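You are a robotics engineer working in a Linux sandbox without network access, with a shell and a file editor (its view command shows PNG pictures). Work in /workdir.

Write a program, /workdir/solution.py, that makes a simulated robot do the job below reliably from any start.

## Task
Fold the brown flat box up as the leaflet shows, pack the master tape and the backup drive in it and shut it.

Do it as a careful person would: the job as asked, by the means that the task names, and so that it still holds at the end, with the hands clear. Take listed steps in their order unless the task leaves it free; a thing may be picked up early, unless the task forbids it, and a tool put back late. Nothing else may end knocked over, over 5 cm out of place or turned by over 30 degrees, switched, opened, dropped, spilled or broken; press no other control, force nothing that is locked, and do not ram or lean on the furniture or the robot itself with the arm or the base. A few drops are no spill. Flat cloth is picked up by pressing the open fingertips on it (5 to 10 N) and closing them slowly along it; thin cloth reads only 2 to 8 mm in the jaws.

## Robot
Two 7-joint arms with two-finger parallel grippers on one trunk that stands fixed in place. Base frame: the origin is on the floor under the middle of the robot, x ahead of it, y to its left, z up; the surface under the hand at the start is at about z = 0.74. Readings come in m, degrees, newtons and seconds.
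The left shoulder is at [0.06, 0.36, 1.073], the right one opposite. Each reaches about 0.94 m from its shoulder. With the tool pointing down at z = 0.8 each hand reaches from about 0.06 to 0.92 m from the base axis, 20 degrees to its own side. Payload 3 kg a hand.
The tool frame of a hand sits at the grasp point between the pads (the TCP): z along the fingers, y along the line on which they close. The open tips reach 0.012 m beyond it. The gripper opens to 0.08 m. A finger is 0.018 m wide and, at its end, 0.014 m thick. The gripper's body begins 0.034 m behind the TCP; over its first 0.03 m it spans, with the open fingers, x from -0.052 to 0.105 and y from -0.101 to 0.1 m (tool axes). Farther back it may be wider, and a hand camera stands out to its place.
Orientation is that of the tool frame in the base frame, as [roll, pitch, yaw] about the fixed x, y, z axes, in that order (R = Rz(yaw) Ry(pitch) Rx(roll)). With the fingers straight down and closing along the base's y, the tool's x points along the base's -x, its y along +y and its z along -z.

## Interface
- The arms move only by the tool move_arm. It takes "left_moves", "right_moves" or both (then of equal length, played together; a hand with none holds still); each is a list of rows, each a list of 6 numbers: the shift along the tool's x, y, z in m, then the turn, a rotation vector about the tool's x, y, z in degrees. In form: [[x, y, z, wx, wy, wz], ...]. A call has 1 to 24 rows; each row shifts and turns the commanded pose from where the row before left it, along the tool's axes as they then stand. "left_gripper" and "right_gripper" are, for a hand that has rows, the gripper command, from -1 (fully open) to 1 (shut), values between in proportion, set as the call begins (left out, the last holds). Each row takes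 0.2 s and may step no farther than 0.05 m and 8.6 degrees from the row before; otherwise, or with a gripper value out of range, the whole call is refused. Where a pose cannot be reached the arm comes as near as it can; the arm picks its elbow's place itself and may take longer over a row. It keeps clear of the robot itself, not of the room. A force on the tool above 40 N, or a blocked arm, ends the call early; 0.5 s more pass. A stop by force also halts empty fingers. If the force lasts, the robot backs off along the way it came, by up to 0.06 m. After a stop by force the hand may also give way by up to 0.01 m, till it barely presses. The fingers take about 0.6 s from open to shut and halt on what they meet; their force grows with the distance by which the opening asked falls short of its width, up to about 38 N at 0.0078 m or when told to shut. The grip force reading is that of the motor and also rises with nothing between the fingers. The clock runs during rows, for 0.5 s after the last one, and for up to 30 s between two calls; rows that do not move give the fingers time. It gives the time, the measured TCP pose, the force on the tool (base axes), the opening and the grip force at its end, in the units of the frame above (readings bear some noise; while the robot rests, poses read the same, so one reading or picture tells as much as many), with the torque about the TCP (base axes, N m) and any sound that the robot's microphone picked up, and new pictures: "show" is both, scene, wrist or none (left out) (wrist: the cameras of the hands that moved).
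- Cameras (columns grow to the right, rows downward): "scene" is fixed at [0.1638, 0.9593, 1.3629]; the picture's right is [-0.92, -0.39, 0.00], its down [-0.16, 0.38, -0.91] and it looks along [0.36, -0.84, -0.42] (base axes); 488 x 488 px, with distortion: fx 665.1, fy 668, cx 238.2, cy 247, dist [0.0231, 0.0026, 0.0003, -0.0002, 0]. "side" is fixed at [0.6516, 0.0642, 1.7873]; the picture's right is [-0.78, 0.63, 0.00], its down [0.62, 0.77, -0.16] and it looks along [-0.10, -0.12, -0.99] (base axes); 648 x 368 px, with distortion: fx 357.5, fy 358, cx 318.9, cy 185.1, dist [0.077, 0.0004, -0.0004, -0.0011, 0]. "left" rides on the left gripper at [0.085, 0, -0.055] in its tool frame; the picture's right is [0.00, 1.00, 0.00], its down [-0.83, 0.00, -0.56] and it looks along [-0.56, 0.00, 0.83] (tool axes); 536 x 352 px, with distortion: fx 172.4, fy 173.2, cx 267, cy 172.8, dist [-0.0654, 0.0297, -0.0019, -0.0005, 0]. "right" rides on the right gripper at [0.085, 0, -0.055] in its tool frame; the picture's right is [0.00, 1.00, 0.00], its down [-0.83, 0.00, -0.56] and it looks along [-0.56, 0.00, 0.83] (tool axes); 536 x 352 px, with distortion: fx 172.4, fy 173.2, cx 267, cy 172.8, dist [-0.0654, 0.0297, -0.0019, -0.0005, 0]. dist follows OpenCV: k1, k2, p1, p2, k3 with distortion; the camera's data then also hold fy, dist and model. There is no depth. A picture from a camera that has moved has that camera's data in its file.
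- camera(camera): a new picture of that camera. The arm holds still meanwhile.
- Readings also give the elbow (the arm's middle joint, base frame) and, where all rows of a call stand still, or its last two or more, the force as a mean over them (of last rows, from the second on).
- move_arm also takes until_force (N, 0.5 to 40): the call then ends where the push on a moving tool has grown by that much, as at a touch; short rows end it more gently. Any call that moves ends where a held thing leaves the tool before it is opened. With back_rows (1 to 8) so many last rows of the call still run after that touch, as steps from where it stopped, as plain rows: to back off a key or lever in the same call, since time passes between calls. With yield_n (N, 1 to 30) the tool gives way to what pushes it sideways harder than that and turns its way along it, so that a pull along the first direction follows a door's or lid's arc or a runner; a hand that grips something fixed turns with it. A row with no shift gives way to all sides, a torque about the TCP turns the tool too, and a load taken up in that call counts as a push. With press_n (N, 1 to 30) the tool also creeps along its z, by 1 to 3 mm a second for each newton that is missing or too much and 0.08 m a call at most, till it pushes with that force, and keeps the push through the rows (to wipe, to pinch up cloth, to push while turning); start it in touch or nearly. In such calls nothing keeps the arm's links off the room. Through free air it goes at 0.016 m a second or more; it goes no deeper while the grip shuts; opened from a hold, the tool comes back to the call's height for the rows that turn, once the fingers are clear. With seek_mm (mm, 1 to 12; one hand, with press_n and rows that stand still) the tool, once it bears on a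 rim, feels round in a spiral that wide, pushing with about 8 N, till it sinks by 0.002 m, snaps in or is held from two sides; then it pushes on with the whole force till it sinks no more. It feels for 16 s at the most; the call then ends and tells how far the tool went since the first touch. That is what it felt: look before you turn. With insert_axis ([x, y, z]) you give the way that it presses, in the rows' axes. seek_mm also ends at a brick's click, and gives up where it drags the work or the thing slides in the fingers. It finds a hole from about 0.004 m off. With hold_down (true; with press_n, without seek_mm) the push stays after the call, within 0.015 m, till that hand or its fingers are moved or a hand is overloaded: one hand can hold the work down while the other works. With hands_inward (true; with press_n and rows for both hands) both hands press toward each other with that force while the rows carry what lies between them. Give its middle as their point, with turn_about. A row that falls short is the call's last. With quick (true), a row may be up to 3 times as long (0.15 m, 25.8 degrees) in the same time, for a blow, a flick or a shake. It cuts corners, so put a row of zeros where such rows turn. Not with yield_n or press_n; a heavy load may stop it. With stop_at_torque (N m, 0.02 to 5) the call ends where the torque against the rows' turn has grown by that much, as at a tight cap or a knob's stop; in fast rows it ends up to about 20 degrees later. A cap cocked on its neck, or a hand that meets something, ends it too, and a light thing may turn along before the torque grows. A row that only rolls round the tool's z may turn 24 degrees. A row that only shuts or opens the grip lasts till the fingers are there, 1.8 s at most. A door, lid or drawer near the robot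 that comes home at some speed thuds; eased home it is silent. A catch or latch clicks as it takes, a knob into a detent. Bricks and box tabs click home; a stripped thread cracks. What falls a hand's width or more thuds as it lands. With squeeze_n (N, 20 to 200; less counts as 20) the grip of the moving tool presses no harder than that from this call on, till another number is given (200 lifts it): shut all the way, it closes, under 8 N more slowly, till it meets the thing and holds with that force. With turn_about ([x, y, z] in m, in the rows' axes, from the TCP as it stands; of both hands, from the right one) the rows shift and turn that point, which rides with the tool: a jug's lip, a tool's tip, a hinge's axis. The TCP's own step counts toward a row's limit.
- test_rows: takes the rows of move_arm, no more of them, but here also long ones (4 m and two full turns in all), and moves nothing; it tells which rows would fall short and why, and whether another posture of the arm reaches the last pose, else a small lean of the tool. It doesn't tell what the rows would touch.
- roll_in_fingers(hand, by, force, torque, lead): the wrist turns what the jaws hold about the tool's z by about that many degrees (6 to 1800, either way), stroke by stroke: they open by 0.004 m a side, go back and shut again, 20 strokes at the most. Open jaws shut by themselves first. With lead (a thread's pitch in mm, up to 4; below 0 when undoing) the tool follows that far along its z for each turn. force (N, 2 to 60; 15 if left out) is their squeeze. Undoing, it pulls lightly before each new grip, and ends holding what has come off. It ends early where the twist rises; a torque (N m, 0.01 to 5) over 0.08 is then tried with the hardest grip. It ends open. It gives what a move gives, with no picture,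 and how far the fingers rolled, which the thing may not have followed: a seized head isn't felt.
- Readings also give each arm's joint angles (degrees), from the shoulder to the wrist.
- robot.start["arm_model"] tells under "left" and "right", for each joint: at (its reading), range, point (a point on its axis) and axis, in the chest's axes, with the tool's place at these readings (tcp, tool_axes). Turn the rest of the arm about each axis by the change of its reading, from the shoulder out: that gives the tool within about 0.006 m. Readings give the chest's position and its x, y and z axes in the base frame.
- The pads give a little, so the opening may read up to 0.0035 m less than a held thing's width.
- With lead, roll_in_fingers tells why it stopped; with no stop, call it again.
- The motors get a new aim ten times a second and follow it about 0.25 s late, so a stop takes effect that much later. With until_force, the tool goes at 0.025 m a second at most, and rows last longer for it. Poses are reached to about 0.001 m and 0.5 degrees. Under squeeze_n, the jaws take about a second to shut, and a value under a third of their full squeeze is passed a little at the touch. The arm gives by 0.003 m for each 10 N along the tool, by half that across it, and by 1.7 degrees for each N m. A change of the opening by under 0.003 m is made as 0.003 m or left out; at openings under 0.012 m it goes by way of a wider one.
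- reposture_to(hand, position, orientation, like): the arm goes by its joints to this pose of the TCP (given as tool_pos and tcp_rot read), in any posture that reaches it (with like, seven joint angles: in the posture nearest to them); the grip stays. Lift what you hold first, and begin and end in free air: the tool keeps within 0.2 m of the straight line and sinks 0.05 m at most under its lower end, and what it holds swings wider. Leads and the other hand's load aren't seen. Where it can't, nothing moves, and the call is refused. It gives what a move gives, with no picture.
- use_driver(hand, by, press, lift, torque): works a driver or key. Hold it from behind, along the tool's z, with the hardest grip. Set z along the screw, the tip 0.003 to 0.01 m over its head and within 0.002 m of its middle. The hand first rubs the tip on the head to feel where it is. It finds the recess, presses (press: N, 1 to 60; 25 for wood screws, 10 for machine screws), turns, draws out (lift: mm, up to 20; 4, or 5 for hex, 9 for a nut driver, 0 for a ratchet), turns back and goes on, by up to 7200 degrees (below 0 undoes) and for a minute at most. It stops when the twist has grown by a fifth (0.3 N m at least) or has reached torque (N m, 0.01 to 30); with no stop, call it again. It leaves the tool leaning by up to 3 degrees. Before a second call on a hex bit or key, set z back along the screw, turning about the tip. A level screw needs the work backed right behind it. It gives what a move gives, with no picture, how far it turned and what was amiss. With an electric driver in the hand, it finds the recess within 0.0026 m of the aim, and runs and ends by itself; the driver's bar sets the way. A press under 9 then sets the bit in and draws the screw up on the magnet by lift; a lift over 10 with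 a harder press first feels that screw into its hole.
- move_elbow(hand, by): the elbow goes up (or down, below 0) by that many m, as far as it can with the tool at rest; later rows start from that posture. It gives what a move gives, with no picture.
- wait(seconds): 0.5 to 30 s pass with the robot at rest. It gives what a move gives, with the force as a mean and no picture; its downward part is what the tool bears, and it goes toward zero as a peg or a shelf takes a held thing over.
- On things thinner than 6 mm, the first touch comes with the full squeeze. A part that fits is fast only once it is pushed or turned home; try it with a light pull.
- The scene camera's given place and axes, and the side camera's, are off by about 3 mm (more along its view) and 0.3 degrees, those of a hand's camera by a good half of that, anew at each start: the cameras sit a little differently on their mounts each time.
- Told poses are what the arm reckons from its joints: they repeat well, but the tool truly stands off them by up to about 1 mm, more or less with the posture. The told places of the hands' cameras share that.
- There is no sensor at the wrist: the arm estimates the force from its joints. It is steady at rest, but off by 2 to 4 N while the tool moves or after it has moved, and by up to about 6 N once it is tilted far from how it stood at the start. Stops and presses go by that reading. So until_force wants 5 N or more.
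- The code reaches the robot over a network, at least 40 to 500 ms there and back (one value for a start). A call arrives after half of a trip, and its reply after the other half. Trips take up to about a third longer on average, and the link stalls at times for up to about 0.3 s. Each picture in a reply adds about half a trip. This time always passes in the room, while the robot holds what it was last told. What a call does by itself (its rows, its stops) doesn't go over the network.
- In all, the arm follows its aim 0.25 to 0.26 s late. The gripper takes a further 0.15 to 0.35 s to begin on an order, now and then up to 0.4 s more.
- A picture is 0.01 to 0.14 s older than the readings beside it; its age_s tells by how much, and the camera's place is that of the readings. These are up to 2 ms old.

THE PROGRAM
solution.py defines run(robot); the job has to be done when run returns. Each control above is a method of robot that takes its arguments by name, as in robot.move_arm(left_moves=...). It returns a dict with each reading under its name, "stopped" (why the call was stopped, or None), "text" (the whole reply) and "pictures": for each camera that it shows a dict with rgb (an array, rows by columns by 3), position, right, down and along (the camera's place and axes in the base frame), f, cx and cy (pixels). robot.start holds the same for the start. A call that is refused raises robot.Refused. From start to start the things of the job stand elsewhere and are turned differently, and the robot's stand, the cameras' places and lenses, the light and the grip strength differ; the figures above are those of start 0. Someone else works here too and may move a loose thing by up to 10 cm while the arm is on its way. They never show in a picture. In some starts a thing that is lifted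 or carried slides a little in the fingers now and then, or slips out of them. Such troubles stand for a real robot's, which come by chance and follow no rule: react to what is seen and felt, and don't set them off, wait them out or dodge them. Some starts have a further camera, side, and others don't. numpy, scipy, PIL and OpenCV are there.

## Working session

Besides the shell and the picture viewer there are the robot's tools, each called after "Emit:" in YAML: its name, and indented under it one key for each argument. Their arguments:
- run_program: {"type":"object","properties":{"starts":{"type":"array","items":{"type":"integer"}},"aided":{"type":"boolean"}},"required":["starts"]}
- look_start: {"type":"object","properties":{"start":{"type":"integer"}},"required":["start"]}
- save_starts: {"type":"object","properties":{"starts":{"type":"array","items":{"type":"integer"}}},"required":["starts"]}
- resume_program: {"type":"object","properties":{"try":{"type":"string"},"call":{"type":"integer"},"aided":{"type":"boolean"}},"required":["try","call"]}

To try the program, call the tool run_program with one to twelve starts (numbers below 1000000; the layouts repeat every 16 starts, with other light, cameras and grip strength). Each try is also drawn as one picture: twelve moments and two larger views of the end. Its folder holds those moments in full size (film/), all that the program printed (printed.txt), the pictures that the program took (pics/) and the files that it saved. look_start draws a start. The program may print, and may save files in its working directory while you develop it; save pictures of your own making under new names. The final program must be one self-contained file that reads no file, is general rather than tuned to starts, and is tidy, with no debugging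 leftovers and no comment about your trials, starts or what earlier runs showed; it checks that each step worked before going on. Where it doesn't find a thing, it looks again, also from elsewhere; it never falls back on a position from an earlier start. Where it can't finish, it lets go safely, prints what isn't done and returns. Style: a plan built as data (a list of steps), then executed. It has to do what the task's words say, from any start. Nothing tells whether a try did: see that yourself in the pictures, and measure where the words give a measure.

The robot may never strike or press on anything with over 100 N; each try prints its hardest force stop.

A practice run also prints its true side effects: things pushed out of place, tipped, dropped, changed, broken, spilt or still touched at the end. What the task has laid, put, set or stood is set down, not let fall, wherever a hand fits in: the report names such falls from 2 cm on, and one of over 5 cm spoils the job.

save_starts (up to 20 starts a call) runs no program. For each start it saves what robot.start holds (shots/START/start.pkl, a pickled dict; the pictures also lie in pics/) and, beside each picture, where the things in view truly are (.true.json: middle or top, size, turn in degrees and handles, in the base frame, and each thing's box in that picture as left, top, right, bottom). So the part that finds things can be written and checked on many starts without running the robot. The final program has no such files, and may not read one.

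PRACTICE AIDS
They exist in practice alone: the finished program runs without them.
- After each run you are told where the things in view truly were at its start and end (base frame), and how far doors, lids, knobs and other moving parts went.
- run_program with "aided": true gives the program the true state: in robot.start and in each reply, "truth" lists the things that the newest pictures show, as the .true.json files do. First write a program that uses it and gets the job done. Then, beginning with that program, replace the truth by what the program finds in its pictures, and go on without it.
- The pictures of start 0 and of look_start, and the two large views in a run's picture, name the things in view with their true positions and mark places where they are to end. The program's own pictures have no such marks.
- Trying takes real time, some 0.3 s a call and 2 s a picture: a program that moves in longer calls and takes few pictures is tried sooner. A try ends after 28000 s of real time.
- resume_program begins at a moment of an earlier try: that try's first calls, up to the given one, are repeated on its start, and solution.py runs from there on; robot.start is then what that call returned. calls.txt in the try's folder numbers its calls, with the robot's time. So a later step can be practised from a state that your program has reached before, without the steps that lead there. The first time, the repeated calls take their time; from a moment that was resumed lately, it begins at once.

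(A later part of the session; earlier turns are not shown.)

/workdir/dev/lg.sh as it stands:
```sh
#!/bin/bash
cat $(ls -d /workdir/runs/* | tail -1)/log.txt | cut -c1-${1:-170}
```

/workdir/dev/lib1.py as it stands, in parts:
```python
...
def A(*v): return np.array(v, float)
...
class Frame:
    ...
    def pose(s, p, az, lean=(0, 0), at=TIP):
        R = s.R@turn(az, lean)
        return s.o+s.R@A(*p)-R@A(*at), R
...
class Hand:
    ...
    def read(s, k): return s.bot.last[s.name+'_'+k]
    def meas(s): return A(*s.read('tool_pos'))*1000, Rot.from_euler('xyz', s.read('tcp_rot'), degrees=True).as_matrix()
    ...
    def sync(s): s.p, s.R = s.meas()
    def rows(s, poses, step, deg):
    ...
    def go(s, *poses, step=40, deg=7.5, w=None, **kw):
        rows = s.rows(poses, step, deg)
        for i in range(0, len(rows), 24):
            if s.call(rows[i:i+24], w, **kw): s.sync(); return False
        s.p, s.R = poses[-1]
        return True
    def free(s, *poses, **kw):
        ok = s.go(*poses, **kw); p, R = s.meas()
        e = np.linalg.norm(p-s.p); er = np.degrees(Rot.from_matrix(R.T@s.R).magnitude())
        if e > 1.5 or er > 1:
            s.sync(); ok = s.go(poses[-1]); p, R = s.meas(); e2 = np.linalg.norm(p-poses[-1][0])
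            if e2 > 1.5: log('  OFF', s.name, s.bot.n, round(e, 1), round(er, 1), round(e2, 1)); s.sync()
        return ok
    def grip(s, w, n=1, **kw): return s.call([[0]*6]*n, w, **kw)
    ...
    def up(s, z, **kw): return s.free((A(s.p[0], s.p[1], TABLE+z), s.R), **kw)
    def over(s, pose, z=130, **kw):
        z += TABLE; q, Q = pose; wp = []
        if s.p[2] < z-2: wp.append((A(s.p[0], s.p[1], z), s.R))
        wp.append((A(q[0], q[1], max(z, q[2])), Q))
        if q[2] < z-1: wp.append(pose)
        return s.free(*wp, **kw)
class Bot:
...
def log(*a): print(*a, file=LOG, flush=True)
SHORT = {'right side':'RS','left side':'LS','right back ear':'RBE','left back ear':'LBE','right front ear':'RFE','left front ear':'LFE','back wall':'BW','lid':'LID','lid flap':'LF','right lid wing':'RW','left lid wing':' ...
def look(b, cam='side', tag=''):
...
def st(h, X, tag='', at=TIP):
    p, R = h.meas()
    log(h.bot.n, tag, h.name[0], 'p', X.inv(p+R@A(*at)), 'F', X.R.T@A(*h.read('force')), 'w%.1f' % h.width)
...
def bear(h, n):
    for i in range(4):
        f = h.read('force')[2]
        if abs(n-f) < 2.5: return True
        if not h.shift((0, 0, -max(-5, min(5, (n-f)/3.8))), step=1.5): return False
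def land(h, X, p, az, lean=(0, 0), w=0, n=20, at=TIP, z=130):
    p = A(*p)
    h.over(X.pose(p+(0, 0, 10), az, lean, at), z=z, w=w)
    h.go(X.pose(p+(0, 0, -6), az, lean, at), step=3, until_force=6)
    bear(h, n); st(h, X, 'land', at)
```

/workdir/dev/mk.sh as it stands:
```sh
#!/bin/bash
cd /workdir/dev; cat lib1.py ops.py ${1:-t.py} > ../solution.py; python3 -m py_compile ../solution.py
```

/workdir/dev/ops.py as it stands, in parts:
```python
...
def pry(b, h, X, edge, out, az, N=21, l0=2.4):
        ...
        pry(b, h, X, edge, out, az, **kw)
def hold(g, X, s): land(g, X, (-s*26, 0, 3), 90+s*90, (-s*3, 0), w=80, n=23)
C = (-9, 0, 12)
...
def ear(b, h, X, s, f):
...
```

```bash
/workdir/dev/lg.sh
```

```text
LOOK 4  box 513 -48 y-87 t0 LS=68 RS=68 LBE=-1 LFE=-1 RFE=-1 RBE=-1
== RS 4
9 land l p [-25.   45.    2.4] F [-5.1 -4.9 20.9] w80.1
11 ear r p [ 104.3 -111.    22.4] F [ 2.1 -1.   2.1] w52.5
12 ear r p [ 85.3 -71.   21.8] F [ 1.8 -0.5 -0.4] w52.5
13 ear r p [ 95.6 -43.3  21.3] F [ 0.8 -0.5  0.6] w52.5
14 ear r p [ 86.5 -36.7  21.8] F [-1.2  0.5  1.2] w32.5
16 pinch r p [ 84.6 -36.3  22.3] F [-1.2  0.5 -0.7] w8.8
LOOK 17  box 515 -49 y-87 t0 RFE=172 RS=89 LS=68 LBE=-1 RBE=-1 LFE=-1
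LOOK 20  box 515 -49 y-87 t0 RFE=93 RS=68 LS=68 LBE=-1 RBE=-1 LFE=-1
== RFE 20
26 land l p [-30.  191.7   2.9] F [-2.4 -6.2 21.7] w80.1
28 ear r p [104.3 106.3  22.4] F [1.2 0.4 1.8] w51.4
29 ear r p [84.4 70.6 21.3] F [-0.3 -1.3 -0.2] w51.4
30 ear r p [95.6 46.1 21.2] F [-0.9 -0.1 -1.1] w51.8
31 ear r p [86.5 39.3 20.8] F [ 1.8 -0.8  0.5] w32.2
33 pinch r p [84.5 39.3 21. ] F [ 1.2  1.1 -1.8] w8.4
LOOK 34  box 516 -50 y-87 t0 RBE=172 RS=90 LBE=-1 RFE=91 LS=68
LOOK 38  box 516 -50 y-87 t0 LID=1 RBE=93 RS=68 BW=-1 LBE=-1 RFE=91 LS=68
LOOK 43  box 516 -50 y-87 t0 RS=68 LS=68 RBE=93 RFE=91 LFE=-1 LBE=-1 BW=-1
== R ears 43
```

```bash
cd /workdir/dev; cat > chain.py <<'E'
import numpy as np
from scipy.optimize import fsolve
k=4.7  # N mm/deg
def th(M): return M/k if M<k*11.5 else 11.5+(M-k*11.5)/(0.45*k)
def pts(a,r):
    p=[np.array([-76.5,1.5])];t=0
    for L,ai in zip((42.5,7,r),a):
        t+=ai;p.append(p[-1]+L*np.array([-np.cos(np.radians(t)),np.sin(np.radians(t))]))
    return p,t
for mu in (0,0.3):
  a=np.zeros(3)
  for F in np.arange(0.5,7,0.4):
    def f(a):
        p,t=pts(a,27);n=np.array([np.sin(np.radians(t)),np.cos(np.radians(t))]);u=np.array([-np.cos(np.radians(t)),np.sin(np.radians(t))])
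        Fv=F*(n+mu*u)
        M=[-( (p[3]-p[i])[0]*Fv[1]-(p[3]-p[i])[1]*Fv[0]) for i in range(3)]
        return a-np.array([min(90,th(M[0])),th(M[1]),th(M[2])])
    a=fsolve(f,a);p,t=pts(a,27)
    print(mu,'%.1f'%F,a.round(),round(t),p[3].round(),pts(a,40.5)[0][3].round())
E
python3 chain.py
```

```text
0 0.5 [8. 4. 3.] 15 [-152.   16.] [-165.   19.]
0 0.9 [18.  7.  5.] 30 [-147.   31.] [-158.   38.]
0 1.3 [32.  9.  7.] 49 [-136.   49.] [-145.   59.]
0 1.7 [45. 13. 10.] 68 [-121.   62.] [-126.   75.]
0 2.1 [55. 20. 13.] 87 [-104.   70.] [-104.   84.]
0 2.5 [62. 26. 18.] 106 [-89.  72.] [-86.  85.]
0 2.9 [65. 32. 23.] 120 [-80.  70.] [-73.  82.]
0 3.3 [65. 38. 28.] 131 [-75.  67.] [-67.  78.]
0 3.7 [61. 43. 33.] 137 [-76.  64.] [-66.  73.]
0 4.1 [53. 49. 38.] 140 [-80.  60.] [-70.  68.]
0 4.5 [42. 54. 43.] 140 [-87.  54.] [-76.  63.]
0 4.9 [29. 59. 48.] 137 [-94.  48.] [-84.  57.]
0 5.3 [15. 64. 54.] 132 [-101.   39.] [-92.  49.]
0 5.7 [ 6. 69. 59.] 133 [-102.   32.] [-93.  42.]
0 6.1 [-1. 73. 64.] 136 [-102.   26.] [-92.  36.]
0 6.5 [-8. 77. 69.] 138 [-101.   20.] [-91.  30.]
0 6.9 [-14.  80.  74.] 141 [-100.   15.] [-89.  24.]
0.3 0.5 [8. 4. 3.] 15 [-152.   16.] [-165.   19.]
0.3 0.9 [19.  7.  5.] 31 [-146.   32.] [-158.   39.]
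0.3 1.3 [34.  9.  7.] 51 [-134.   51.] [-142.   62.]
0.3 1.7 [49. 13. 10.] 72 [-116.   65.] [-120.   78.]
0.3 2.1 [62. 20. 13.] 95 [-95.  73.] [-94.  86.]
0.3 2.5 [73. 26. 18.] 117 [-75.  73.] [-69.  85.]
0.3 2.9 [80. 33. 23.] 136 [-62.  69.] [-52.  78.]
0.3 3.3 [83. 39. 28.] 150 [-54.  63.] [-43.  70.]
0.3 3.7 [82. 45. 33.] 161 [-53.  58.] [-40.  63.]
0.3 4.1 [77. 51. 38.] 166 [-56.  55.] [-43.  58.]
0.3 4.5 [67. 57. 43.] 168 [-63.  52.] [-49.  55.]
0.3 4.9 [54. 63. 48.] 166 [-72.  49.] [-59.  52.]
0.3 5.3 [39. 68. 54.] 161 [-82.  44.] [-69.  48.]
0.3 5.7 [22. 73. 59.] 154 [-91.  36.] [-79.  42.]
0.3 6.1 [ 8. 78. 64.] 150 [-96.  28.] [-84.  35.]
0.3 6.5 [ 0. 83. 69.] 152 [-96.  21.] [-84.  28.]
0.3 6.9 [-7. 87. 74.] 154 [-96.  15.] [-84.  21.]
```

```bash
cd /workdir/dev; cat > t.py <<'E'
def run(robot):
    b = Bot(robot); L, R = b.L, b.R
    X = look(b)
    land(R, X, (25, 45, 3), 90, w=80, n=23)
    ear(b, L, X, -1, -1); X = look(b, 'left'); log('== LFE', b.n)
    land(R, X, (30, 190, 3), 90, (0, 5), w=80, n=23)
    ear(b, L, X, -1, 1); look(b, 'left')
    R.up(100); R.over(X.pose((200, 100, 150), 90)); L.over(X.pose((0, -130, 110), 180)); log('== ears', b.n)
    X = look(b, 'left')
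    pry(b, L, X, (0, -166.5), -90, 180); X = look(b, 'left'); log('== pry', b.n)
    look(b)
E
./mk.sh
```

```text
(no output)
```

Emit:
resume_program:
  try: "025_start0"
  call: 116
  aided: true

```text
start 0: the program ran to its end; ended at 233 s after 59 calls; force stops 0; side effects: none; picture: runs/026_start0/film.png
truly, at the start (base frame, m): brown flat box middle [0.578, -0.058, 0.741], turned -84.0 degrees; master tape middle [0.588, 0.163, 0.748], turned -59.0 degrees; brown flat box inside top [0.58, -0.058, 0.743], turned -84.0 degrees; backup drive middle [0.759, 0.183, 0.749], turned 74.0 degrees; brown strip knob middle [0.618, 0.326, 0.749], turned -80.0 degrees; orange fader cap middle [0.618, 0.378, 0.748], turned -105.0 degrees; yellow key cap middle [0.678, 0.326, 0.747], turned -78.0 degrees; purple strip knob middle [0.558, 0.378, 0.749], turned -110.0 degrees; white strip knob middle [0.678, 0.378, 0.749], turned -65.0 degrees; red key cap middle [0.618, 0.43, 0.747], turned -78.0 degrees; brown strip knob middle [0.558, 0.43, 0.749], turned -125.0 degrees; green strip knob middle [0.678, 0.43, 0.749], turned -45.0 degrees; brown flat box right side middle [0.59, -0.166, 0.741], turned to 0.0 degrees (shut 90.0, open 0.0); brown flat box right back ear middle [0.687, -0.154, 0.741], turned to 0.0 degrees (shut 90.0, open 0.0); brown flat box right front ear middle [0.49, -0.177, 0.741], turned to -0.0 degrees (shut 90.0, open 0.0); brown flat box back wall middle [0.676, -0.047, 0.741], turned to -0.0 degrees (shut 90.0, open 0.0)
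truly, at the end (base frame, m): brown flat box middle [0.538, -0.062, 0.742], turned -85.0 degrees; master tape middle [0.588, 0.163, 0.748], turned -59.0 degrees; brown flat box inside top [0.539, -0.062, 0.743], turned -85.0 degrees; backup drive middle [0.759, 0.183, 0.749], turned 74.0 degrees; brown flat box inner wall middle [0.391, -0.076, 0.747], turned to 13.7 degrees (shut 90.0, open 0.0); brown flat box wall top middle [0.415, -0.074, 0.742], turned to 0.3 degrees (shut 90.0, open 0.0); brown flat box front wall middle [0.44, -0.071, 0.741], turned to 0.0 degrees (shut 90.0, open 0.0); brown flat box right front ear middle [0.472, -0.138, 0.771], turned to 91.1 degrees (shut 90.0, open 0.0); brown flat box left front ear middle [0.433, 0.01, 0.766], turned to 29.9 degrees (shut 90.0, open 0.0); brown flat box right back ear middle [0.616, -0.126, 0.77], turned to 92.4 degrees (shut 90.0, open 0.0); brown flat box right side middle [0.547, -0.156, 0.762], turned to 68.3 degrees (shut 90.0, open 0.0); brown flat box left side middle [0.529, 0.032, 0.762], turned to 68.4 degrees (shut 90.0, open 0.0); brown flat box right lid wing middle [0.74, -0.141, 0.742], turned to 0.2 degrees (shut 90.0, open 0.0); brown flat box back wall middle [0.635, -0.052, 0.742], turned to -0.1 degrees (shut 90.0, open 0.0); leaflet middle [0.824, -0.391, 0.873], turned -102.0 degrees; brown flat box left back ear middle [0.626, 0.042, 0.761], turned to -1.1 degrees (shut 90.0, open 0.0)
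truly, parts that move: brown flat box right side turns from 90 (shut) to 0 (open) degrees: 0 at the start, 0 to 93.4 on the way, 68.3 at the end; brown flat box right back ear turns from 90 (shut) to 0 (open) degrees: 0 at the start, -0.9 to 172 on the way, 92.4 at the end; brown flat box right front ear turns from 90 (shut) to 0 (open) degrees: -0 at the start, -0.9 to 172.1 on the way, 91.1 at the end; brown flat box back wall turns from 90 (shut) to 0 (open) degrees: -0 at the start, -0.7 to 0.2 on the way, -0.1 at the end; brown flat box left side turns from 90 (shut) to 0 (open) degrees: 68.4 at the start, 68.3 to 93.1 on the way, 68.4 at the end; brown flat box front wall turns from 90 (shut) to 0 (open) degrees: 0.1 at the start, -0.1 to 0.2 on the way, 0 at the end; brown flat box left back ear turns from 90 (shut) to 0 (open) degrees: -1.2 at the start, -1.2 to -1.1 on the way, -1.1 at the end; brown flat box wall top turns from 90 (shut) to 0 (open) degrees: -0 at the start, -0.1 to 13.6 on the way, 0.3 at the end
```

```bash
/workdir/dev/lg.sh; tail -2 /workdir/runs/026_start0/calls.txt
```

```text
LOOK 1  box 516 -50 y-87 t0 RS=68 LS=68 RBE=93 RFE=91 LFE=-1 LBE=-1 BW=-1
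9 land r p [24.1 46.2  2.9] F [ 5.2 -7.5 21.7] w79.4
12 ear l p [-105.2 -111.1   21.9] F [-0.7  1.   2.5] w52.2
13 ear l p [ -98.4 -101.1   21.8] F [-1.2 -1.1  0.7] w52.2
14 ear l p [ -98.3 -101.1   21.9] F [-1.2 -1.   0.9] w52.2
15 ear l p [ -99.2 -100.6   21.8] F [-0.3 -1.3  1. ] w31.8
17 pinch l p [ -97.8 -100.9   21.3] F [-0.5 -0.3  2.4] w0.0
LOOK 18  box 518 -49 y-87 t0 LFE=46 RBE=93 RS=68 LS=76 RFE=91 LBE=-1
  OFF left 21 80.2 0.3 80.2
LOOK 22  box 518 -49 y-87 t0 LFE=56 RBE=93 RS=68 LS=82 LBE=-1 RFE=91
== LFE 22
29 land r p [ 29.6 191.    3.5] F [ 2.3 -6.9 19.8] w79.8
  OFF left 31 76.6 0.3 76.8
32 ear l p [-132.8   50.1   63. ] F [-0.3 -0.4 -0.5] w52.2
33 ear l p [-113.    13.6   63.2] F [-0.9  2.3  0.4] w52.2
34 ear l p [-124.1  -10.9   63.6] F [ 0.8  1.9 -0.4] w52.2
35 ear l p [-114.3  -18.    63.5] F [-1.4  1.8  0.3] w31.8
37 pinch l p [-113.1  -17.8   62.9] F [-1.1  1.   0.6] w0.0
LOOK 38  box 534 -62 y-85 t0 LS=68 LFE=30 RBE=92 LBE=-1
  OFF left 41 75.9 0.3 13.5
LOOK 42  box 534 -62 y-85 t0 LS=68 LBE=-1 RBE=92 LFE=30 RS=68
== ears 45
LOOK 46  box 533 -62 y-85 t0 LFE=30 RFE=91 RBE=92 RS=68 LS=68 LBE=-1
51 roll 5.7 g17 l p [   2.  -125.4    6.5] F [-3.5 -4.5 20.5] w70.3
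52 roll 13.5 g17 l p [   1.9 -123.8   11.9] F [-5.4 -5.7 26.2] w68.6
53 roll 22.1 g16 l p [   2.1 -121.9   18.3] F [-3.1 -4.5 30.7] w60.9
LOOK 58  box 538 -62 y-85 t0 IW=14 RFE=91 LFE=30 RBE=92 RS=68 LS=68 LBE=-1
== pry 58
LOOK 59  box 538 -62 y-85 t0 IW=14 RFE=91 LFE=30 RBE=92 RS=68 LS=68 LBE=-1
174 233.2 s camera
175 233.3 s camera
```

View /workdir/runs/026_start0/film.png

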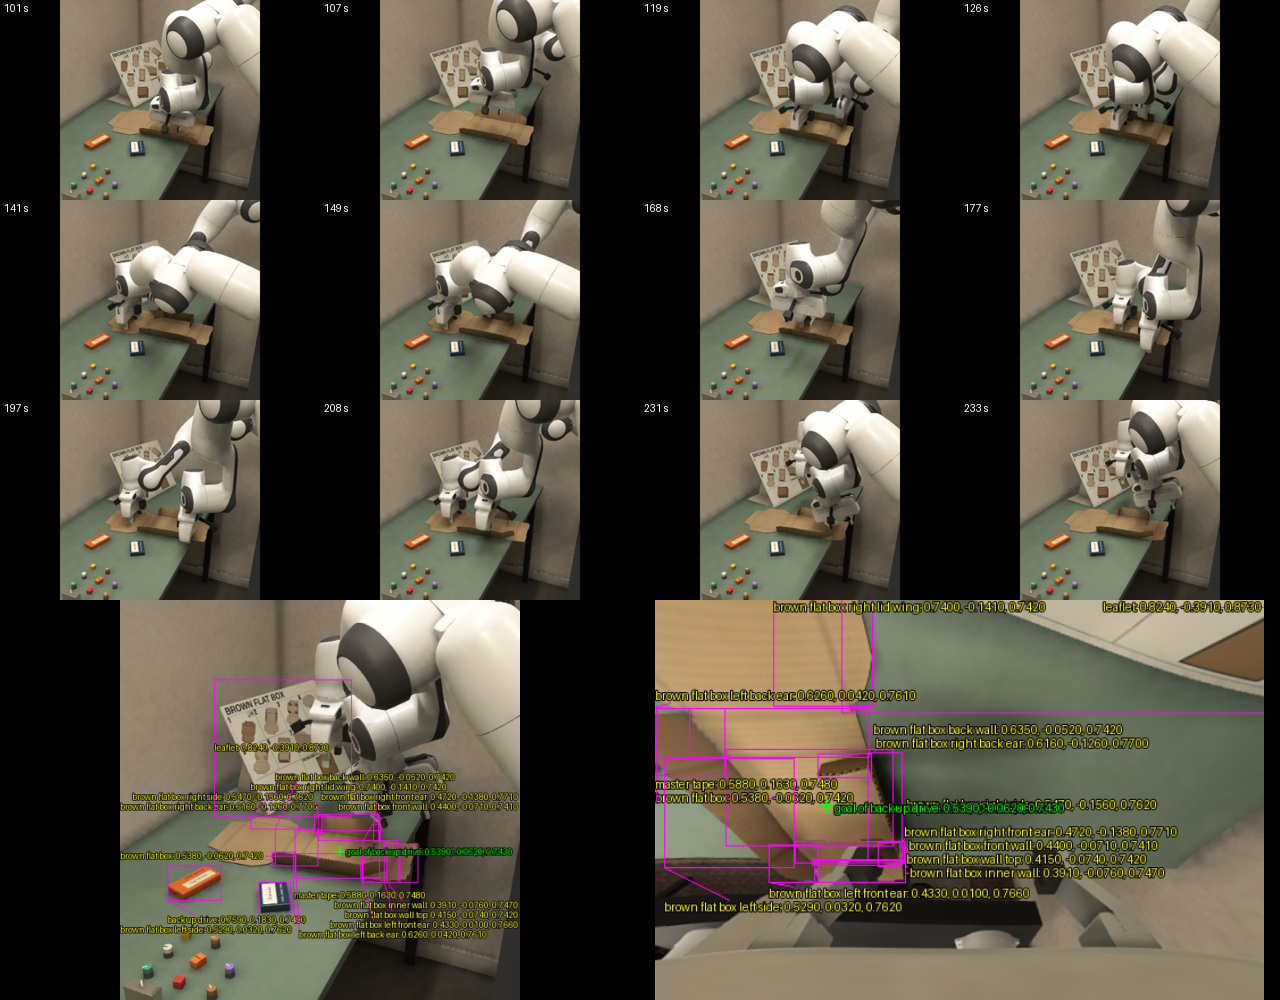

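```bash
cd /workdir; cat tmp/maps.py | head -40; python3 - <<'E'
import json,glob,pickle,numpy as np
for s in range(16):
    T={}
    for f in glob.glob(f'shots/{s}/pics/*.true.json'):
        for t in json.load(open(f)):
            if 'centre' in t and 'moves' not in t: T[t['name']+('%.2f%.2f'%tuple(t['centre'][:2]) if 'knob' in t['name'] or 'cap' in t['name'] else '')]=t
    def f(n):
        t=T.get(n); return '(%4d %4d %4d)'%(t['centre'][0]*1000,t['centre'][1]*1000,t['yaw']) if t else '      -        '
    o=[t for n,t in T.items() if n not in('brown flat box','master tape','backup drive','leaflet')]
    o.sort(key=lambda t:t['centre'][1])
    print('%2d'%s,'box',f('brown flat box'),'tape',f('master tape'),'drv',f('backup drive'),'leaf',f('leaflet'),'side' if glob.glob(f'shots/{s}/pics/*side.png') else '    ',[(t['name'].split()[-1],int(t['centre'][0]*1000),int(t['centre'][1]*1000)) for t in o[:2]])
E
```

```text
import pickle,cv2,numpy as np,glob,json
def proj(c,P):
    d=P-c['position']; x=d@c['right']/(d@c['along']); y=d@c['down']/(d@c['along']); r2=x*x+y*y; k=c['dist']; g=1+k[0]*r2+k[1]*r2*r2
    return c['cx']+c['f']*(x*g+2*k[2]*x*y+k[3]*(r2+2*x*x)), c['cy']+c['fy']*(y*g+k[2]*(r2+2*y*y)+2*k[3]*x*y)
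s=0.0025; ims=[]
for st in range(16):
    S=pickle.load(open(f'shots/{st}/start.pkl','rb')); c=S['pictures']['side']
    X,Y=np.meshgrid(np.arange(1.1,0.15,-s),np.arange(0.45,-0.65,-s),indexing='ij')
    P=np.dstack([X,Y,X*0+0.742])
    x,y=proj(c,P); im=cv2.remap(c['rgb'][:,:,::-1].copy(),x.astype('f4'),y.astype('f4'),cv2.INTER_CUBIC)
    im=np.clip(im*1.3,0,255).astype('u1')
    for u in range(2,11):
        for v in range(-6,5):
            cv2.circle(im,(int((0.45-v/10)/s),int((1.1-u/10)/s)),3 if (u,v)==(5,0) else 1,(255,0,0),-1)
    cv2.putText(im,str(st),(5,20),0,0.7,(0,255,255),2); ims.append(im)
cv2.imwrite('tmp/a.png',np.vstack([np.hstack(ims[i:i+4]) for i in range(0,16,4)]))
 0 box       -         tape       -         drv       -         leaf       -         side []
 1 box       -         tape       -         drv       -         leaf       -         side []
 2 box       -         tape       -         drv       -         leaf       -         side []
 3 box       -         tape       -         drv       -         leaf       -         side []
 4 box       -         tape       -         drv       -         leaf       -         side []
 5 box       -         tape       -         drv       -         leaf       -         side []
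 6 box       -         tape       -         drv       -         leaf       -         side []
 7 box       -         tape       -         drv       -         leaf       -         side []
 8 box       -         tape       -         drv       -         leaf       -         side []
 9 box       -         tape       -         drv       -         leaf       -         side []
10 box       -         tape       -         drv       -         leaf       -         side []
11 box       -         tape       -         drv       -         leaf       -         side []
12 box       -         tape       -         drv       -         leaf       -         side []
13 box       -         tape       -         drv       -         leaf       -         side []
14 box       -         tape       -         drv       -         leaf       -         side []
15 box       -         tape       -         drv       -         leaf       -         side []
```

View /workdir/tmp/m_side.png

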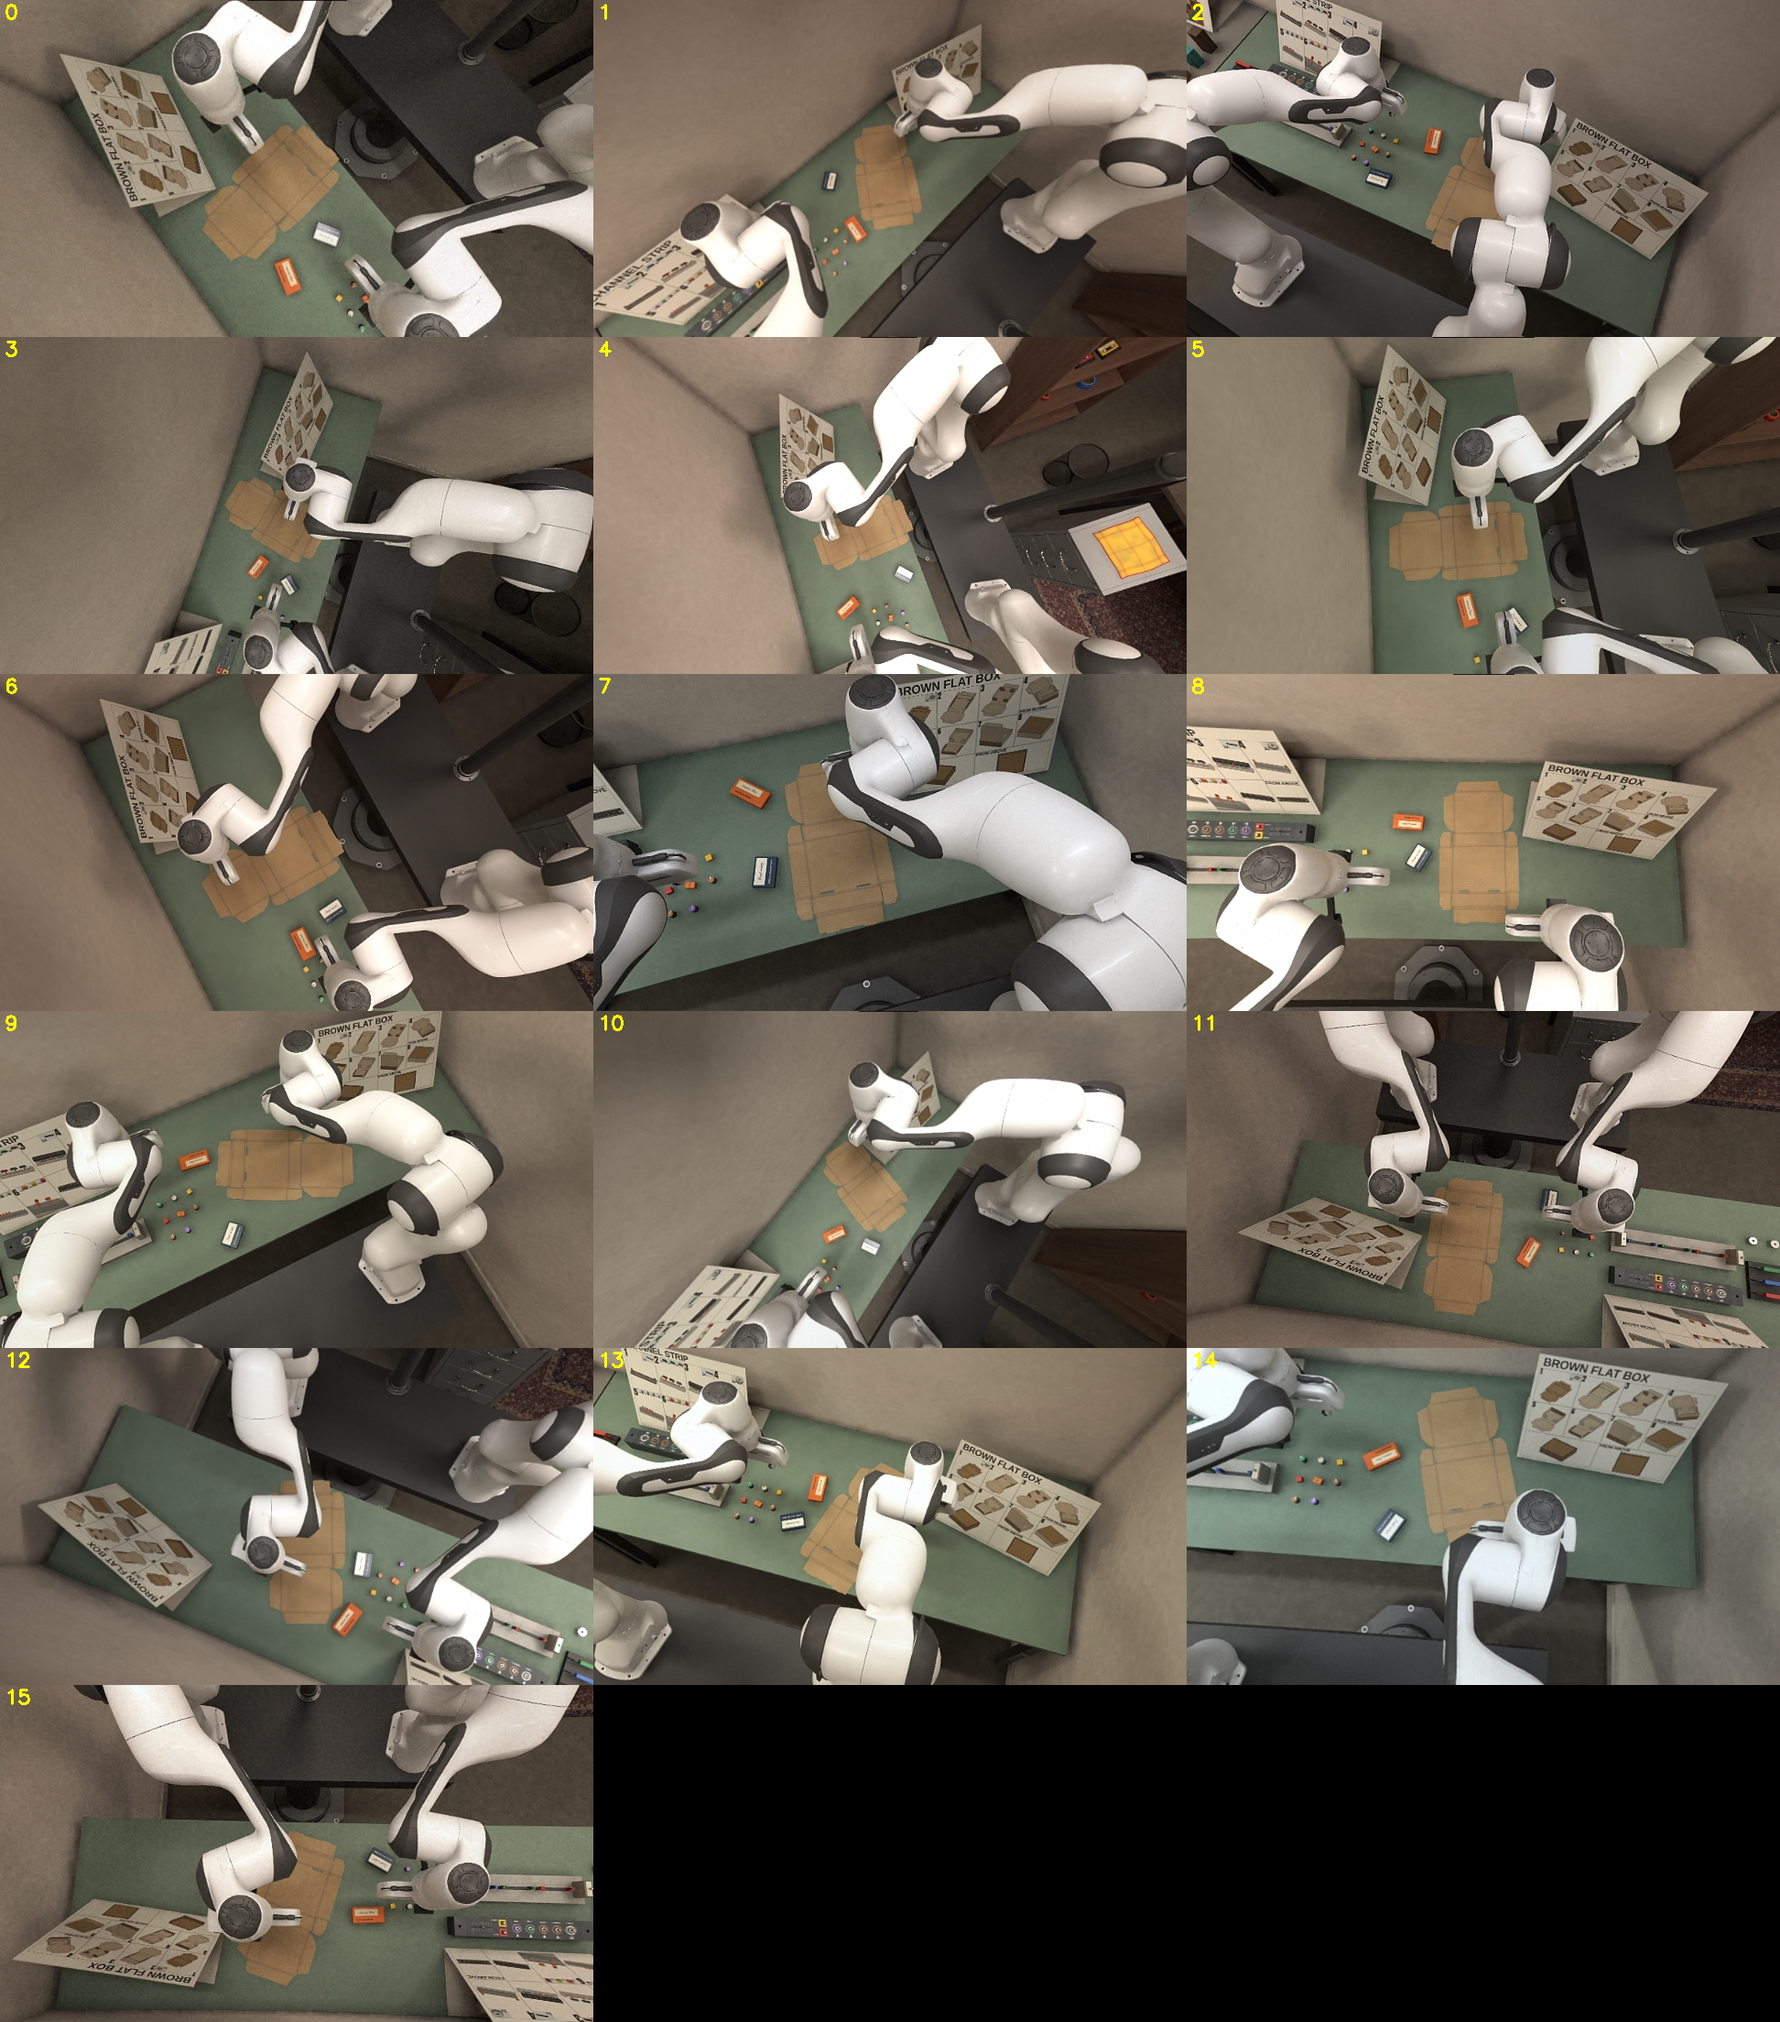

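```bash
cd /workdir; python3 - <<'E'
import json,glob,pickle,numpy as np
for s in range(16):
    T={}
    for f in glob.glob(f'shots/{s}/pics/*.true.json'):
        d=json.load(open(f))
        for t in d['things']:
            if 'centre' in t and 'moves' not in t: T[t['name']+('%.2f%.2f'%tuple(t['centre'][:2]) if 'knob' in t['name'] or 'cap' in t['name'] else '')]=t
    def f(n):
        t=T.get(n); return '(%4d %4d %4d)'%(t['centre'][0]*1000,t['centre'][1]*1000,t['yaw']) if t else '      -         '
    o=[t for n,t in T.items() if n not in('brown flat box','master tape','backup drive','leaflet')]
    o.sort(key=lambda t:t['centre'][1])
    print('%2d'%s,'box',f('brown flat box'),'tape',f('master tape'),'drv',f('backup drive'),'leaf',f('leaflet'),[(int(t['centre'][0]*1000),int(t['centre'][1]*1000)) for t in o[:2]])
    if s==0: print(T.get('leaflet'))
S=pickle.load(open('shots/0/start.pkl','rb'))
print(S['arm_model'])
print([k for k in S])
E
```

```text
 0 box ( 578  -58  -84) tape ( 588  163  -59) drv ( 759  183   74) leaf       -          [(618, 326), (678, 326)]
None
 1 box ( 517  -51 -124) tape ( 708  113  129) drv ( 480  165   -7) leaf       -          [(528, 226), (528, 278)]
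 2 box ( 469 -132  -87) tape ( 426  209   96) drv ( 634  104 -165) leaf       -          [(578, 226), (518, 226)]
 3 box ( 509 -211 -103) tape ( 421   37  -40) drv ( 578    4 -110) leaf       -          [(468, 126), (528, 126)]
 4 box ( 399 -129  -87) tape ( 345  124  133) drv ( 634  172 -158) leaf       -          [(528, 226), (468, 226)]
 5 box ( 533  -95  -93) tape ( 445  182  120) drv ( 591  129   99) leaf       -          [(518, 276), (578, 276)]
 6 box ( 502  -24  -88) tape ( 464  205 -174) drv ( 598  250   88) leaf       -          [(568, 326), (628, 326)]
 7 box ( 533  -47  -93) tape ( 555  146  -15) drv ( 780  147 -132) leaf       -          [(568, 276), (508, 328)]
 8 box ( 581 -195  -88) tape ( 615    3  -29) drv ( 731   43   87) leaf       -          [(568, 176), (628, 176)]
 9 box ( 508 -149  153) tape ( 330   54  -43) drv ( 626   68   83) leaf       -          [(528, 126), (468, 126)]
10 box ( 530  -40 -106) tape ( 394  157   11) drv ( 562  208   60) leaf ( 630 -420  -98) [(468, 326), (528, 326)]
11 box ( 541  -73  -88) tape ( 408  219   -4) drv ( 604  164  -24) leaf       -          [(518, 276), (578, 276)]
12 box ( 426  -99  -68) tape ( 457  114 -167) drv ( 639  129  164) leaf       -          [(528, 176), (468, 176)]
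13 box ( 485 -162 -105) tape ( 490   45  116) drv ( 630    5 -174) leaf       -          [(518, 126), (578, 126)]
14 box ( 599 -245  -76) tape ( 457  -38  150) drv ( 657   11  121) leaf       -          [(628, 126), (568, 126)]
15 box ( 522  -26 -107) tape ( 433  242 -119) drv ( 608  198   93) leaf       -          [(518, 276), (578, 276)]
{'left': {'at': [2.87, 1.82, 3.45, 122.62, -0.1, 55.55, 6.44], 'range': [[-164.0, 164.0], [-99.0, 99.0], [-164.0, 164.0], [6.0, 174.0], [-164.0, 164.0], [-33.0, 179.0], [-209.0, 119.0]], 'point': [[0.06, 0.36, 0.0], [0.06, 0.36, 0.0], [0.07, 0.3595, 0.3158], [0.152, 0.3504, 0.3132], [0.5131, 0.3102, 0.1642], [0.5131, 0.3102, 0.1642], [0.6006, 0.3004, 0.0572]], 'axis': [[0.0, 0.0, -1.0], [0.05, 0.9987, 0.0], [-0.0316, 0.0016, -0.9995], [0.11, 0.9939, -0.0019], [-0.8197, 0.0918, 0.5654], [0.111, 0.9938, -0.0004], [-0.0003, 0.0004, 1.0]], 'slides': [False, False, False, False, False, False, False], 'tcp': [0.6006, 0.3003, -0.0428], 'tool_axes': [[-1.0, -0.0012, -0.0003], [-0.0012, 1.0, -0.0004], [0.0003, -0.0004, -1.0]]}, 'right': {'at': [11.46, 4.91, 5.26, 112.58, -0.47, 62.53, 16.85], 'range': [[-164.0, 164.0], [-99.0, 99.0], [-164.0, 164.0], [6.0, 174.0], [-164.0, 164.0], [-33.0, 179.0], [-209.0, 119.0]], 'point': [[0.06, -0.36, 0.0], [0.06, -0.36, 0.0], [0.0865, -0.3546, 0.3148], [0.1653, -0.331, 0.3078], [0.5278, -0.2214, 0.2039], [0.5278, -0.2214, 0.2039], [0.612, -0.1957, 0.0969]], 'axis': [[0.0, 0.0, 1.0], [-0.1986, 0.9801, 0.0], [0.084, 0.017, 0.9963], [-0.2873, 0.9578, 0.0078], [0.8488, 0.2583, -0.4613], [-0.2909, 0.9568, 0.0006], [-0.0002, 0.0006, -1.0]], 'slides': [False, False, False, False, False, False, False], 'tcp': [0.612, -0.1957, -0.0031], 'tool_axes': [[-1.0, -0.0011, 0.0002], [-0.0011, 1.0, 0.0006], [-0.0002, 0.0006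, -1.0]]}}
['stopped', 'text', 'time_s', 'left_tool_pos', 'left_tcp_rot', 'left_force', 'left_torque', 'left_grip_width', 'left_grip_force', 'left_joint angles', 'left_elbow', 'right_tool_pos', 'right_tcp_rot', 'right_force', 'right_torque', 'right_grip_width', 'right_grip_force', 'right_joint angles', 'right_elbow', 'chest position', 'chest axes', 'pictures', 'arm_model']
```

```bash
cd /workdir/dev; python3 - <<'E'
s=open('lib1.py').read()
s=s.replace("""        s.p, s.R = poses[-1]
        return True
""","""        s.p, s.R = poses[-1]
        e = np.linalg.norm(s.meas()[0]-s.p)
        if e > 10:
            log('  SHORT', s.name, s.bot.n, round(e), [l[:300] for l in s.bot.last['text'].split('\\n') if not l.startswith(('left', 'right', 'time', 'chest'))])
            s.sync(); log(s.bot.r.test_rows(**{s.name+'_moves': s.rows(poses[-1:], 400, 90)})['text'][:400]); s.bot.n += 1; joints(s.bot); raise SystemExit
        return True
""")
s+='''
def joints(b): log('  J', *[A(*h.read('joint angles')).round().astype(int) for h in (b.L, b.R)], *[A(*h.read('elbow'))*1000//1 for h in (b.L, b.R)])
'''
open('lib1.py','w').write(s)
s=open('ops.py').read()
s=s.replace("def hold(g, X, s): land(g, X, (-s*26, 0, 3), 90+s*90, (-s*3, 0), w=80, n=23)",
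"""def hold(g, X, x, y, lean=14, w=80):
    s = 1 if g.name == 'right' else -1
    land(g, X, (s*x, y, 3), 90-s*90, (s*lean, 0), w=w, n=23, at=(9, 0, 12), z=110)""")
s+='''
def chain(b, h, X, x=45):
    def B(y, z, lean, w, back=0): return X.pose((x, y, z), 0, (0, -lean), (0, -(w/2+back), 12))
    h.over(B(-176, 13, 22, 0, 14.5), w=0, z=110)
    h.go(B(-154, 13, 22, 0, 14.5), B(-146, 31, 24, 0, 14.5), B(-132, 50, 28, 0, 14.5), B(-112, 66, 33, 0, 14.5), step=7); st(h, X, 'rise'); look(b, h.name)
    h.go(B(-90, 73, 35, 0, 14.5), B(-70, 73, 35, 0, 10), step=7); st(h, X, 'rise'); look(b, h.name)
    h.go(B(-70, 70, 35, 42), step=7, w=42); st(h, X, 'open'); look(b, h.name)
    h.go(B(-52, 65, 35, 42), B(-44, 53, 35, 42), step=5); st(h, X, 'curl'); look(b, h.name)
    h.go(B(-42, 42, 20, 42), B(-44, 31, 8, 38), step=4, deg=4, w=38); st(h, X, 'curl'); look(b, h.name)
    h.go(B(-50, 20, 0, 30), B(-50, 12, 0, 30), step=4, deg=4, w=30); st(h, X, 'down'); look(b, h.name)
    h.go(X.pose((x, -72, 12), 0), step=3, w=0, squeeze_n=30); h.grip(0); st(h, X, 'pinch'); look(b, h.name)
    h.grip(30); h.up(90); look(b, h.name)
'''
open('ops.py','w').write(s)
E
cat > t.py <<'E'
def run(robot):
    b = Bot(robot); L, R = b.L, b.R
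    X = look(b); joints(b)
    L.over(X.pose((-150, -100, 110), -90))
    hold(R, X, 58, 22)
    ear(b, L, X, -1, -1); joints(b); X = look(b, 'left'); log('== LFE', b.n)
    L.over(X.pose((-150, 100, 90), -90), z=90)
    R.up(40); R.free(X.pose((58, -22, 14), 0, (14, 0), (9, 0, 12))); R.go(X.pose((58, -22, -3), 0, (14, 0), (9, 0, 12)), step=3, until_force=6); bear(R, 23)
    ear(b, L, X, -1, 1); joints(b); look(b, 'left')
    L.over(X.pose((-200, 50, 130), 180)); R.over(X.pose((0, -130, 110), 0)); log('== ears', b.n)
    X = look(b, 'right')
    pry(b, R, X, (0, -166.5), -90, 0); X = look(b, 'right'); log('== pry', b.n)
    R.over(X.pose((45, -180, 110), 0, (0, -22)))
    hold(L, X, 58, 90); log('== held', b.n); joints(b)
    chain(b, R, X); joints(b)
E
./mk.sh
```

```text
(no output)
```

Emit:
resume_program:
  try: "025_start0"
  call: 116
  aided: true

```text
start 0: the program ran to its end; ended at 166 s after 4 calls; force stops 0; side effects: masters box right back ear is still touched; picture: runs/027_start0/film.png
truly, at the start (base frame, m): brown flat box middle [0.578, -0.058, 0.741], turned -84.0 degrees; master tape middle [0.588, 0.163, 0.748], turned -59.0 degrees; brown flat box inside top [0.58, -0.058, 0.743], turned -84.0 degrees; backup drive middle [0.759, 0.183, 0.749], turned 74.0 degrees; brown strip knob middle [0.618, 0.326, 0.749], turned -80.0 degrees; orange fader cap middle [0.618, 0.378, 0.748], turned -105.0 degrees; yellow key cap middle [0.678, 0.326, 0.747], turned -78.0 degrees; purple strip knob middle [0.558, 0.378, 0.749], turned -110.0 degrees; white strip knob middle [0.678, 0.378, 0.749], turned -65.0 degrees; red key cap middle [0.618, 0.43, 0.747], turned -78.0 degrees; brown strip knob middle [0.558, 0.43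, 0.749], turned -125.0 degrees; green strip knob middle [0.678, 0.43, 0.749], turned -45.0 degrees; brown flat box right side middle [0.59, -0.166, 0.741], turned to 0.0 degrees (shut 90.0, open 0.0); brown flat box right back ear middle [0.687, -0.154, 0.741], turned to 0.0 degrees (shut 90.0, open 0.0); brown flat box right front ear middle [0.49, -0.177, 0.741], turned to -0.0 degrees (shut 90.0, open 0.0); brown flat box back wall middle [0.676, -0.047, 0.741], turned to -0.0 degrees (shut 90.0, open 0.0)
truly, at the end (base frame, m): brown flat box middle [0.519, -0.064, 0.741], turned -88.0 degrees; master tape middle [0.588, 0.163, 0.748], turned -59.0 degrees; brown flat box inside top [0.52, -0.064, 0.743], turned -88.0 degrees; backup drive middle [0.759, 0.183, 0.749], turned 74.0 degrees; brown flat box right back ear middle [0.595, -0.123, 0.762], turned to 86.4 degrees (shut 90.0, open 0.0); brown flat box right side middle [0.521, -0.15, 0.763], turned to 92.3 degrees (shut 90.0, open 0.0); brown flat box back wall middle [0.617, -0.061, 0.742], turned to 0.7 degrees (shut 90.0, open 0.0); brown flat box right front ear middle [0.448, -0.125, 0.762], turned to 91.3 degrees (shut 90.0, open 0.0); brown flat box left front ear middle [0.415, 0.028, 0.761], turned to -1.1 degrees (shut 90.0, open 0.0); brown flat box left side middle [0.516, 0.03, 0.762], turned to 68.2 degrees (shut 90.0, open 0.0); brown flat box front wall middle [0.42, -0.067, 0.742], turned to -0.1 degrees (shut 90.0, open 0.0); brown flat box left back ear middle [0.613, 0.034, 0.761], turned to -1.1 degrees (shut 90.0, open 0.0); brown flat box wall top middle [0.395, -0.068, 0.742], turned to -0.1 degrees (shut 90.0, open 0.0); brown flat box lid middle [0.71, -0.058, 0.742], turned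 to -0.3 degrees (shut 90.0, open 0.0); brown flat box right lid wing middle [0.716, -0.156, 0.742], turned to 0.1 degrees (shut 90.0, open 0.0); brown flat box inner wall middle [0.371, -0.069, 0.742], turned to -0.0 degrees (shut 90.0, open 0.0)
truly, parts that move: brown flat box right side turns from 90 (shut) to 0 (open) degrees: 0 at the start, 0 to 92.3 on the way, 92.3 at the end; brown flat box right back ear turns from 90 (shut) to 0 (open) degrees: 0 at the start, 0 to 92.6 on the way, 86.4 at the end; brown flat box right front ear turns from 90 (shut) to 0 (open) degrees: -0 at the start, -0 to 91.3 on the way, 91.3 at the end; brown flat box back wall turns from 90 (shut) to 0 (open) degrees: -0 at the start, -0.7 to 0.7 on the way, 0.7 at the end; brown flat box left side turns from 90 (shut) to 0 (open) degrees: 68.3 at the start, 68.2 to 68.3 on the way, 68.2 at the end; brown flat box left front ear turns from 90 (shut) to 0 (open) degrees: -1.2 at the start, -1.2 to -1.1 on the way, -1.1 at the end; brown flat box left back ear turns from 90 (shut) to 0 (open) degrees: -1.1 at the start, -1.1 to -1.1 on the way, -1.1 at the end; brown flat box right lid wing turns from 90 (shut) to 0 (open) degrees: 0.1 at the start, 0.1 to 0.1 on the way, 0.1 at the end
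```

```bash
/workdir/dev/lg.sh 400
```

```text
LOOK 1  box 516 -50 y-87 t0 RS=68 LS=68 RBE=93 RFE=91 LFE=-1 LBE=-1 BW=-1
  J [-20  13  44 139 -16  33 -50] [ 44   9 -29 141   8  31   5] [ 200.  350. 1368.] [ 174. -307. 1374.]
  SHORT right 3 16 ['stops so far: 1, the hardest at 40 N']
every row is in reach
  J [ -1   6  37 149 -10  26  47] [  28   30    2  128   39   16 -101] [ 161.  311. 1379.] [ 261. -251. 1305.]
```

```bash
cd /workdir/dev; cat > t.py <<'E'
def run(robot):
    b = Bot(robot); L, R = b.L, b.R; X = Frame(514, -48, -87)
    R.over(X.pose((150, 0, 110), 0), z=110); L.up(100); L.over(X.pose((-150, -100, 110), -90), z=100); X = look(b, 'left')
    hold(R, X, 58, 22)
    ear(b, L, X, -1, -1); joints(b); X = look(b, 'left'); log('== LFE', b.n)
    L.over(X.pose((-150, 100, 90), -90), z=90)
    hold(R, X, 58, -22, z=20)
    ear(b, L, X, -1, 1); joints(b); X = look(b, 'left')
    L.over(X.pose((-150, 100, 110), 180)); R.over(X.pose((150, -100, 110), -90)); log('== L ears', b.n)
    hold(L, X, 58, 160)
    ear(b, R, X, 1, -1); joints(b); X = look(b, 'right'); log('== RFE', b.n)
    ear(b, R, X, 1, 1); joints(b); X = look(b, 'right'); log('== RBE', b.n)
    R.over(X.pose((100, -130, 110), 0)); L.over(X.pose((-150, 100, 130), 180)); R.over(X.pose((0, -130, 110), 0), z=110); log('== ears', b.n)
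    X = look(b, 'right')
    pry(b, R, X, (0, -166.5), -90, 0); X = look(b, 'right'); log('== pry', b.n)
    R.over(X.pose((45, -180, 110), 0, (0, -22)))
    hold(L, X, 58, 90); log('== held', b.n); joints(b)
    chain(b, R, X); joints(b)
E
sed -i 's/def hold(g, X, x, y, lean=14, w=80):/def hold(g, X, x, y, lean=14, w=80, z=110):/; s/at=(9, 0, 12), z=110)/at=(9, 0, 12), z=z)/' ops.py
./mk.sh
```

```text
(no output)
```

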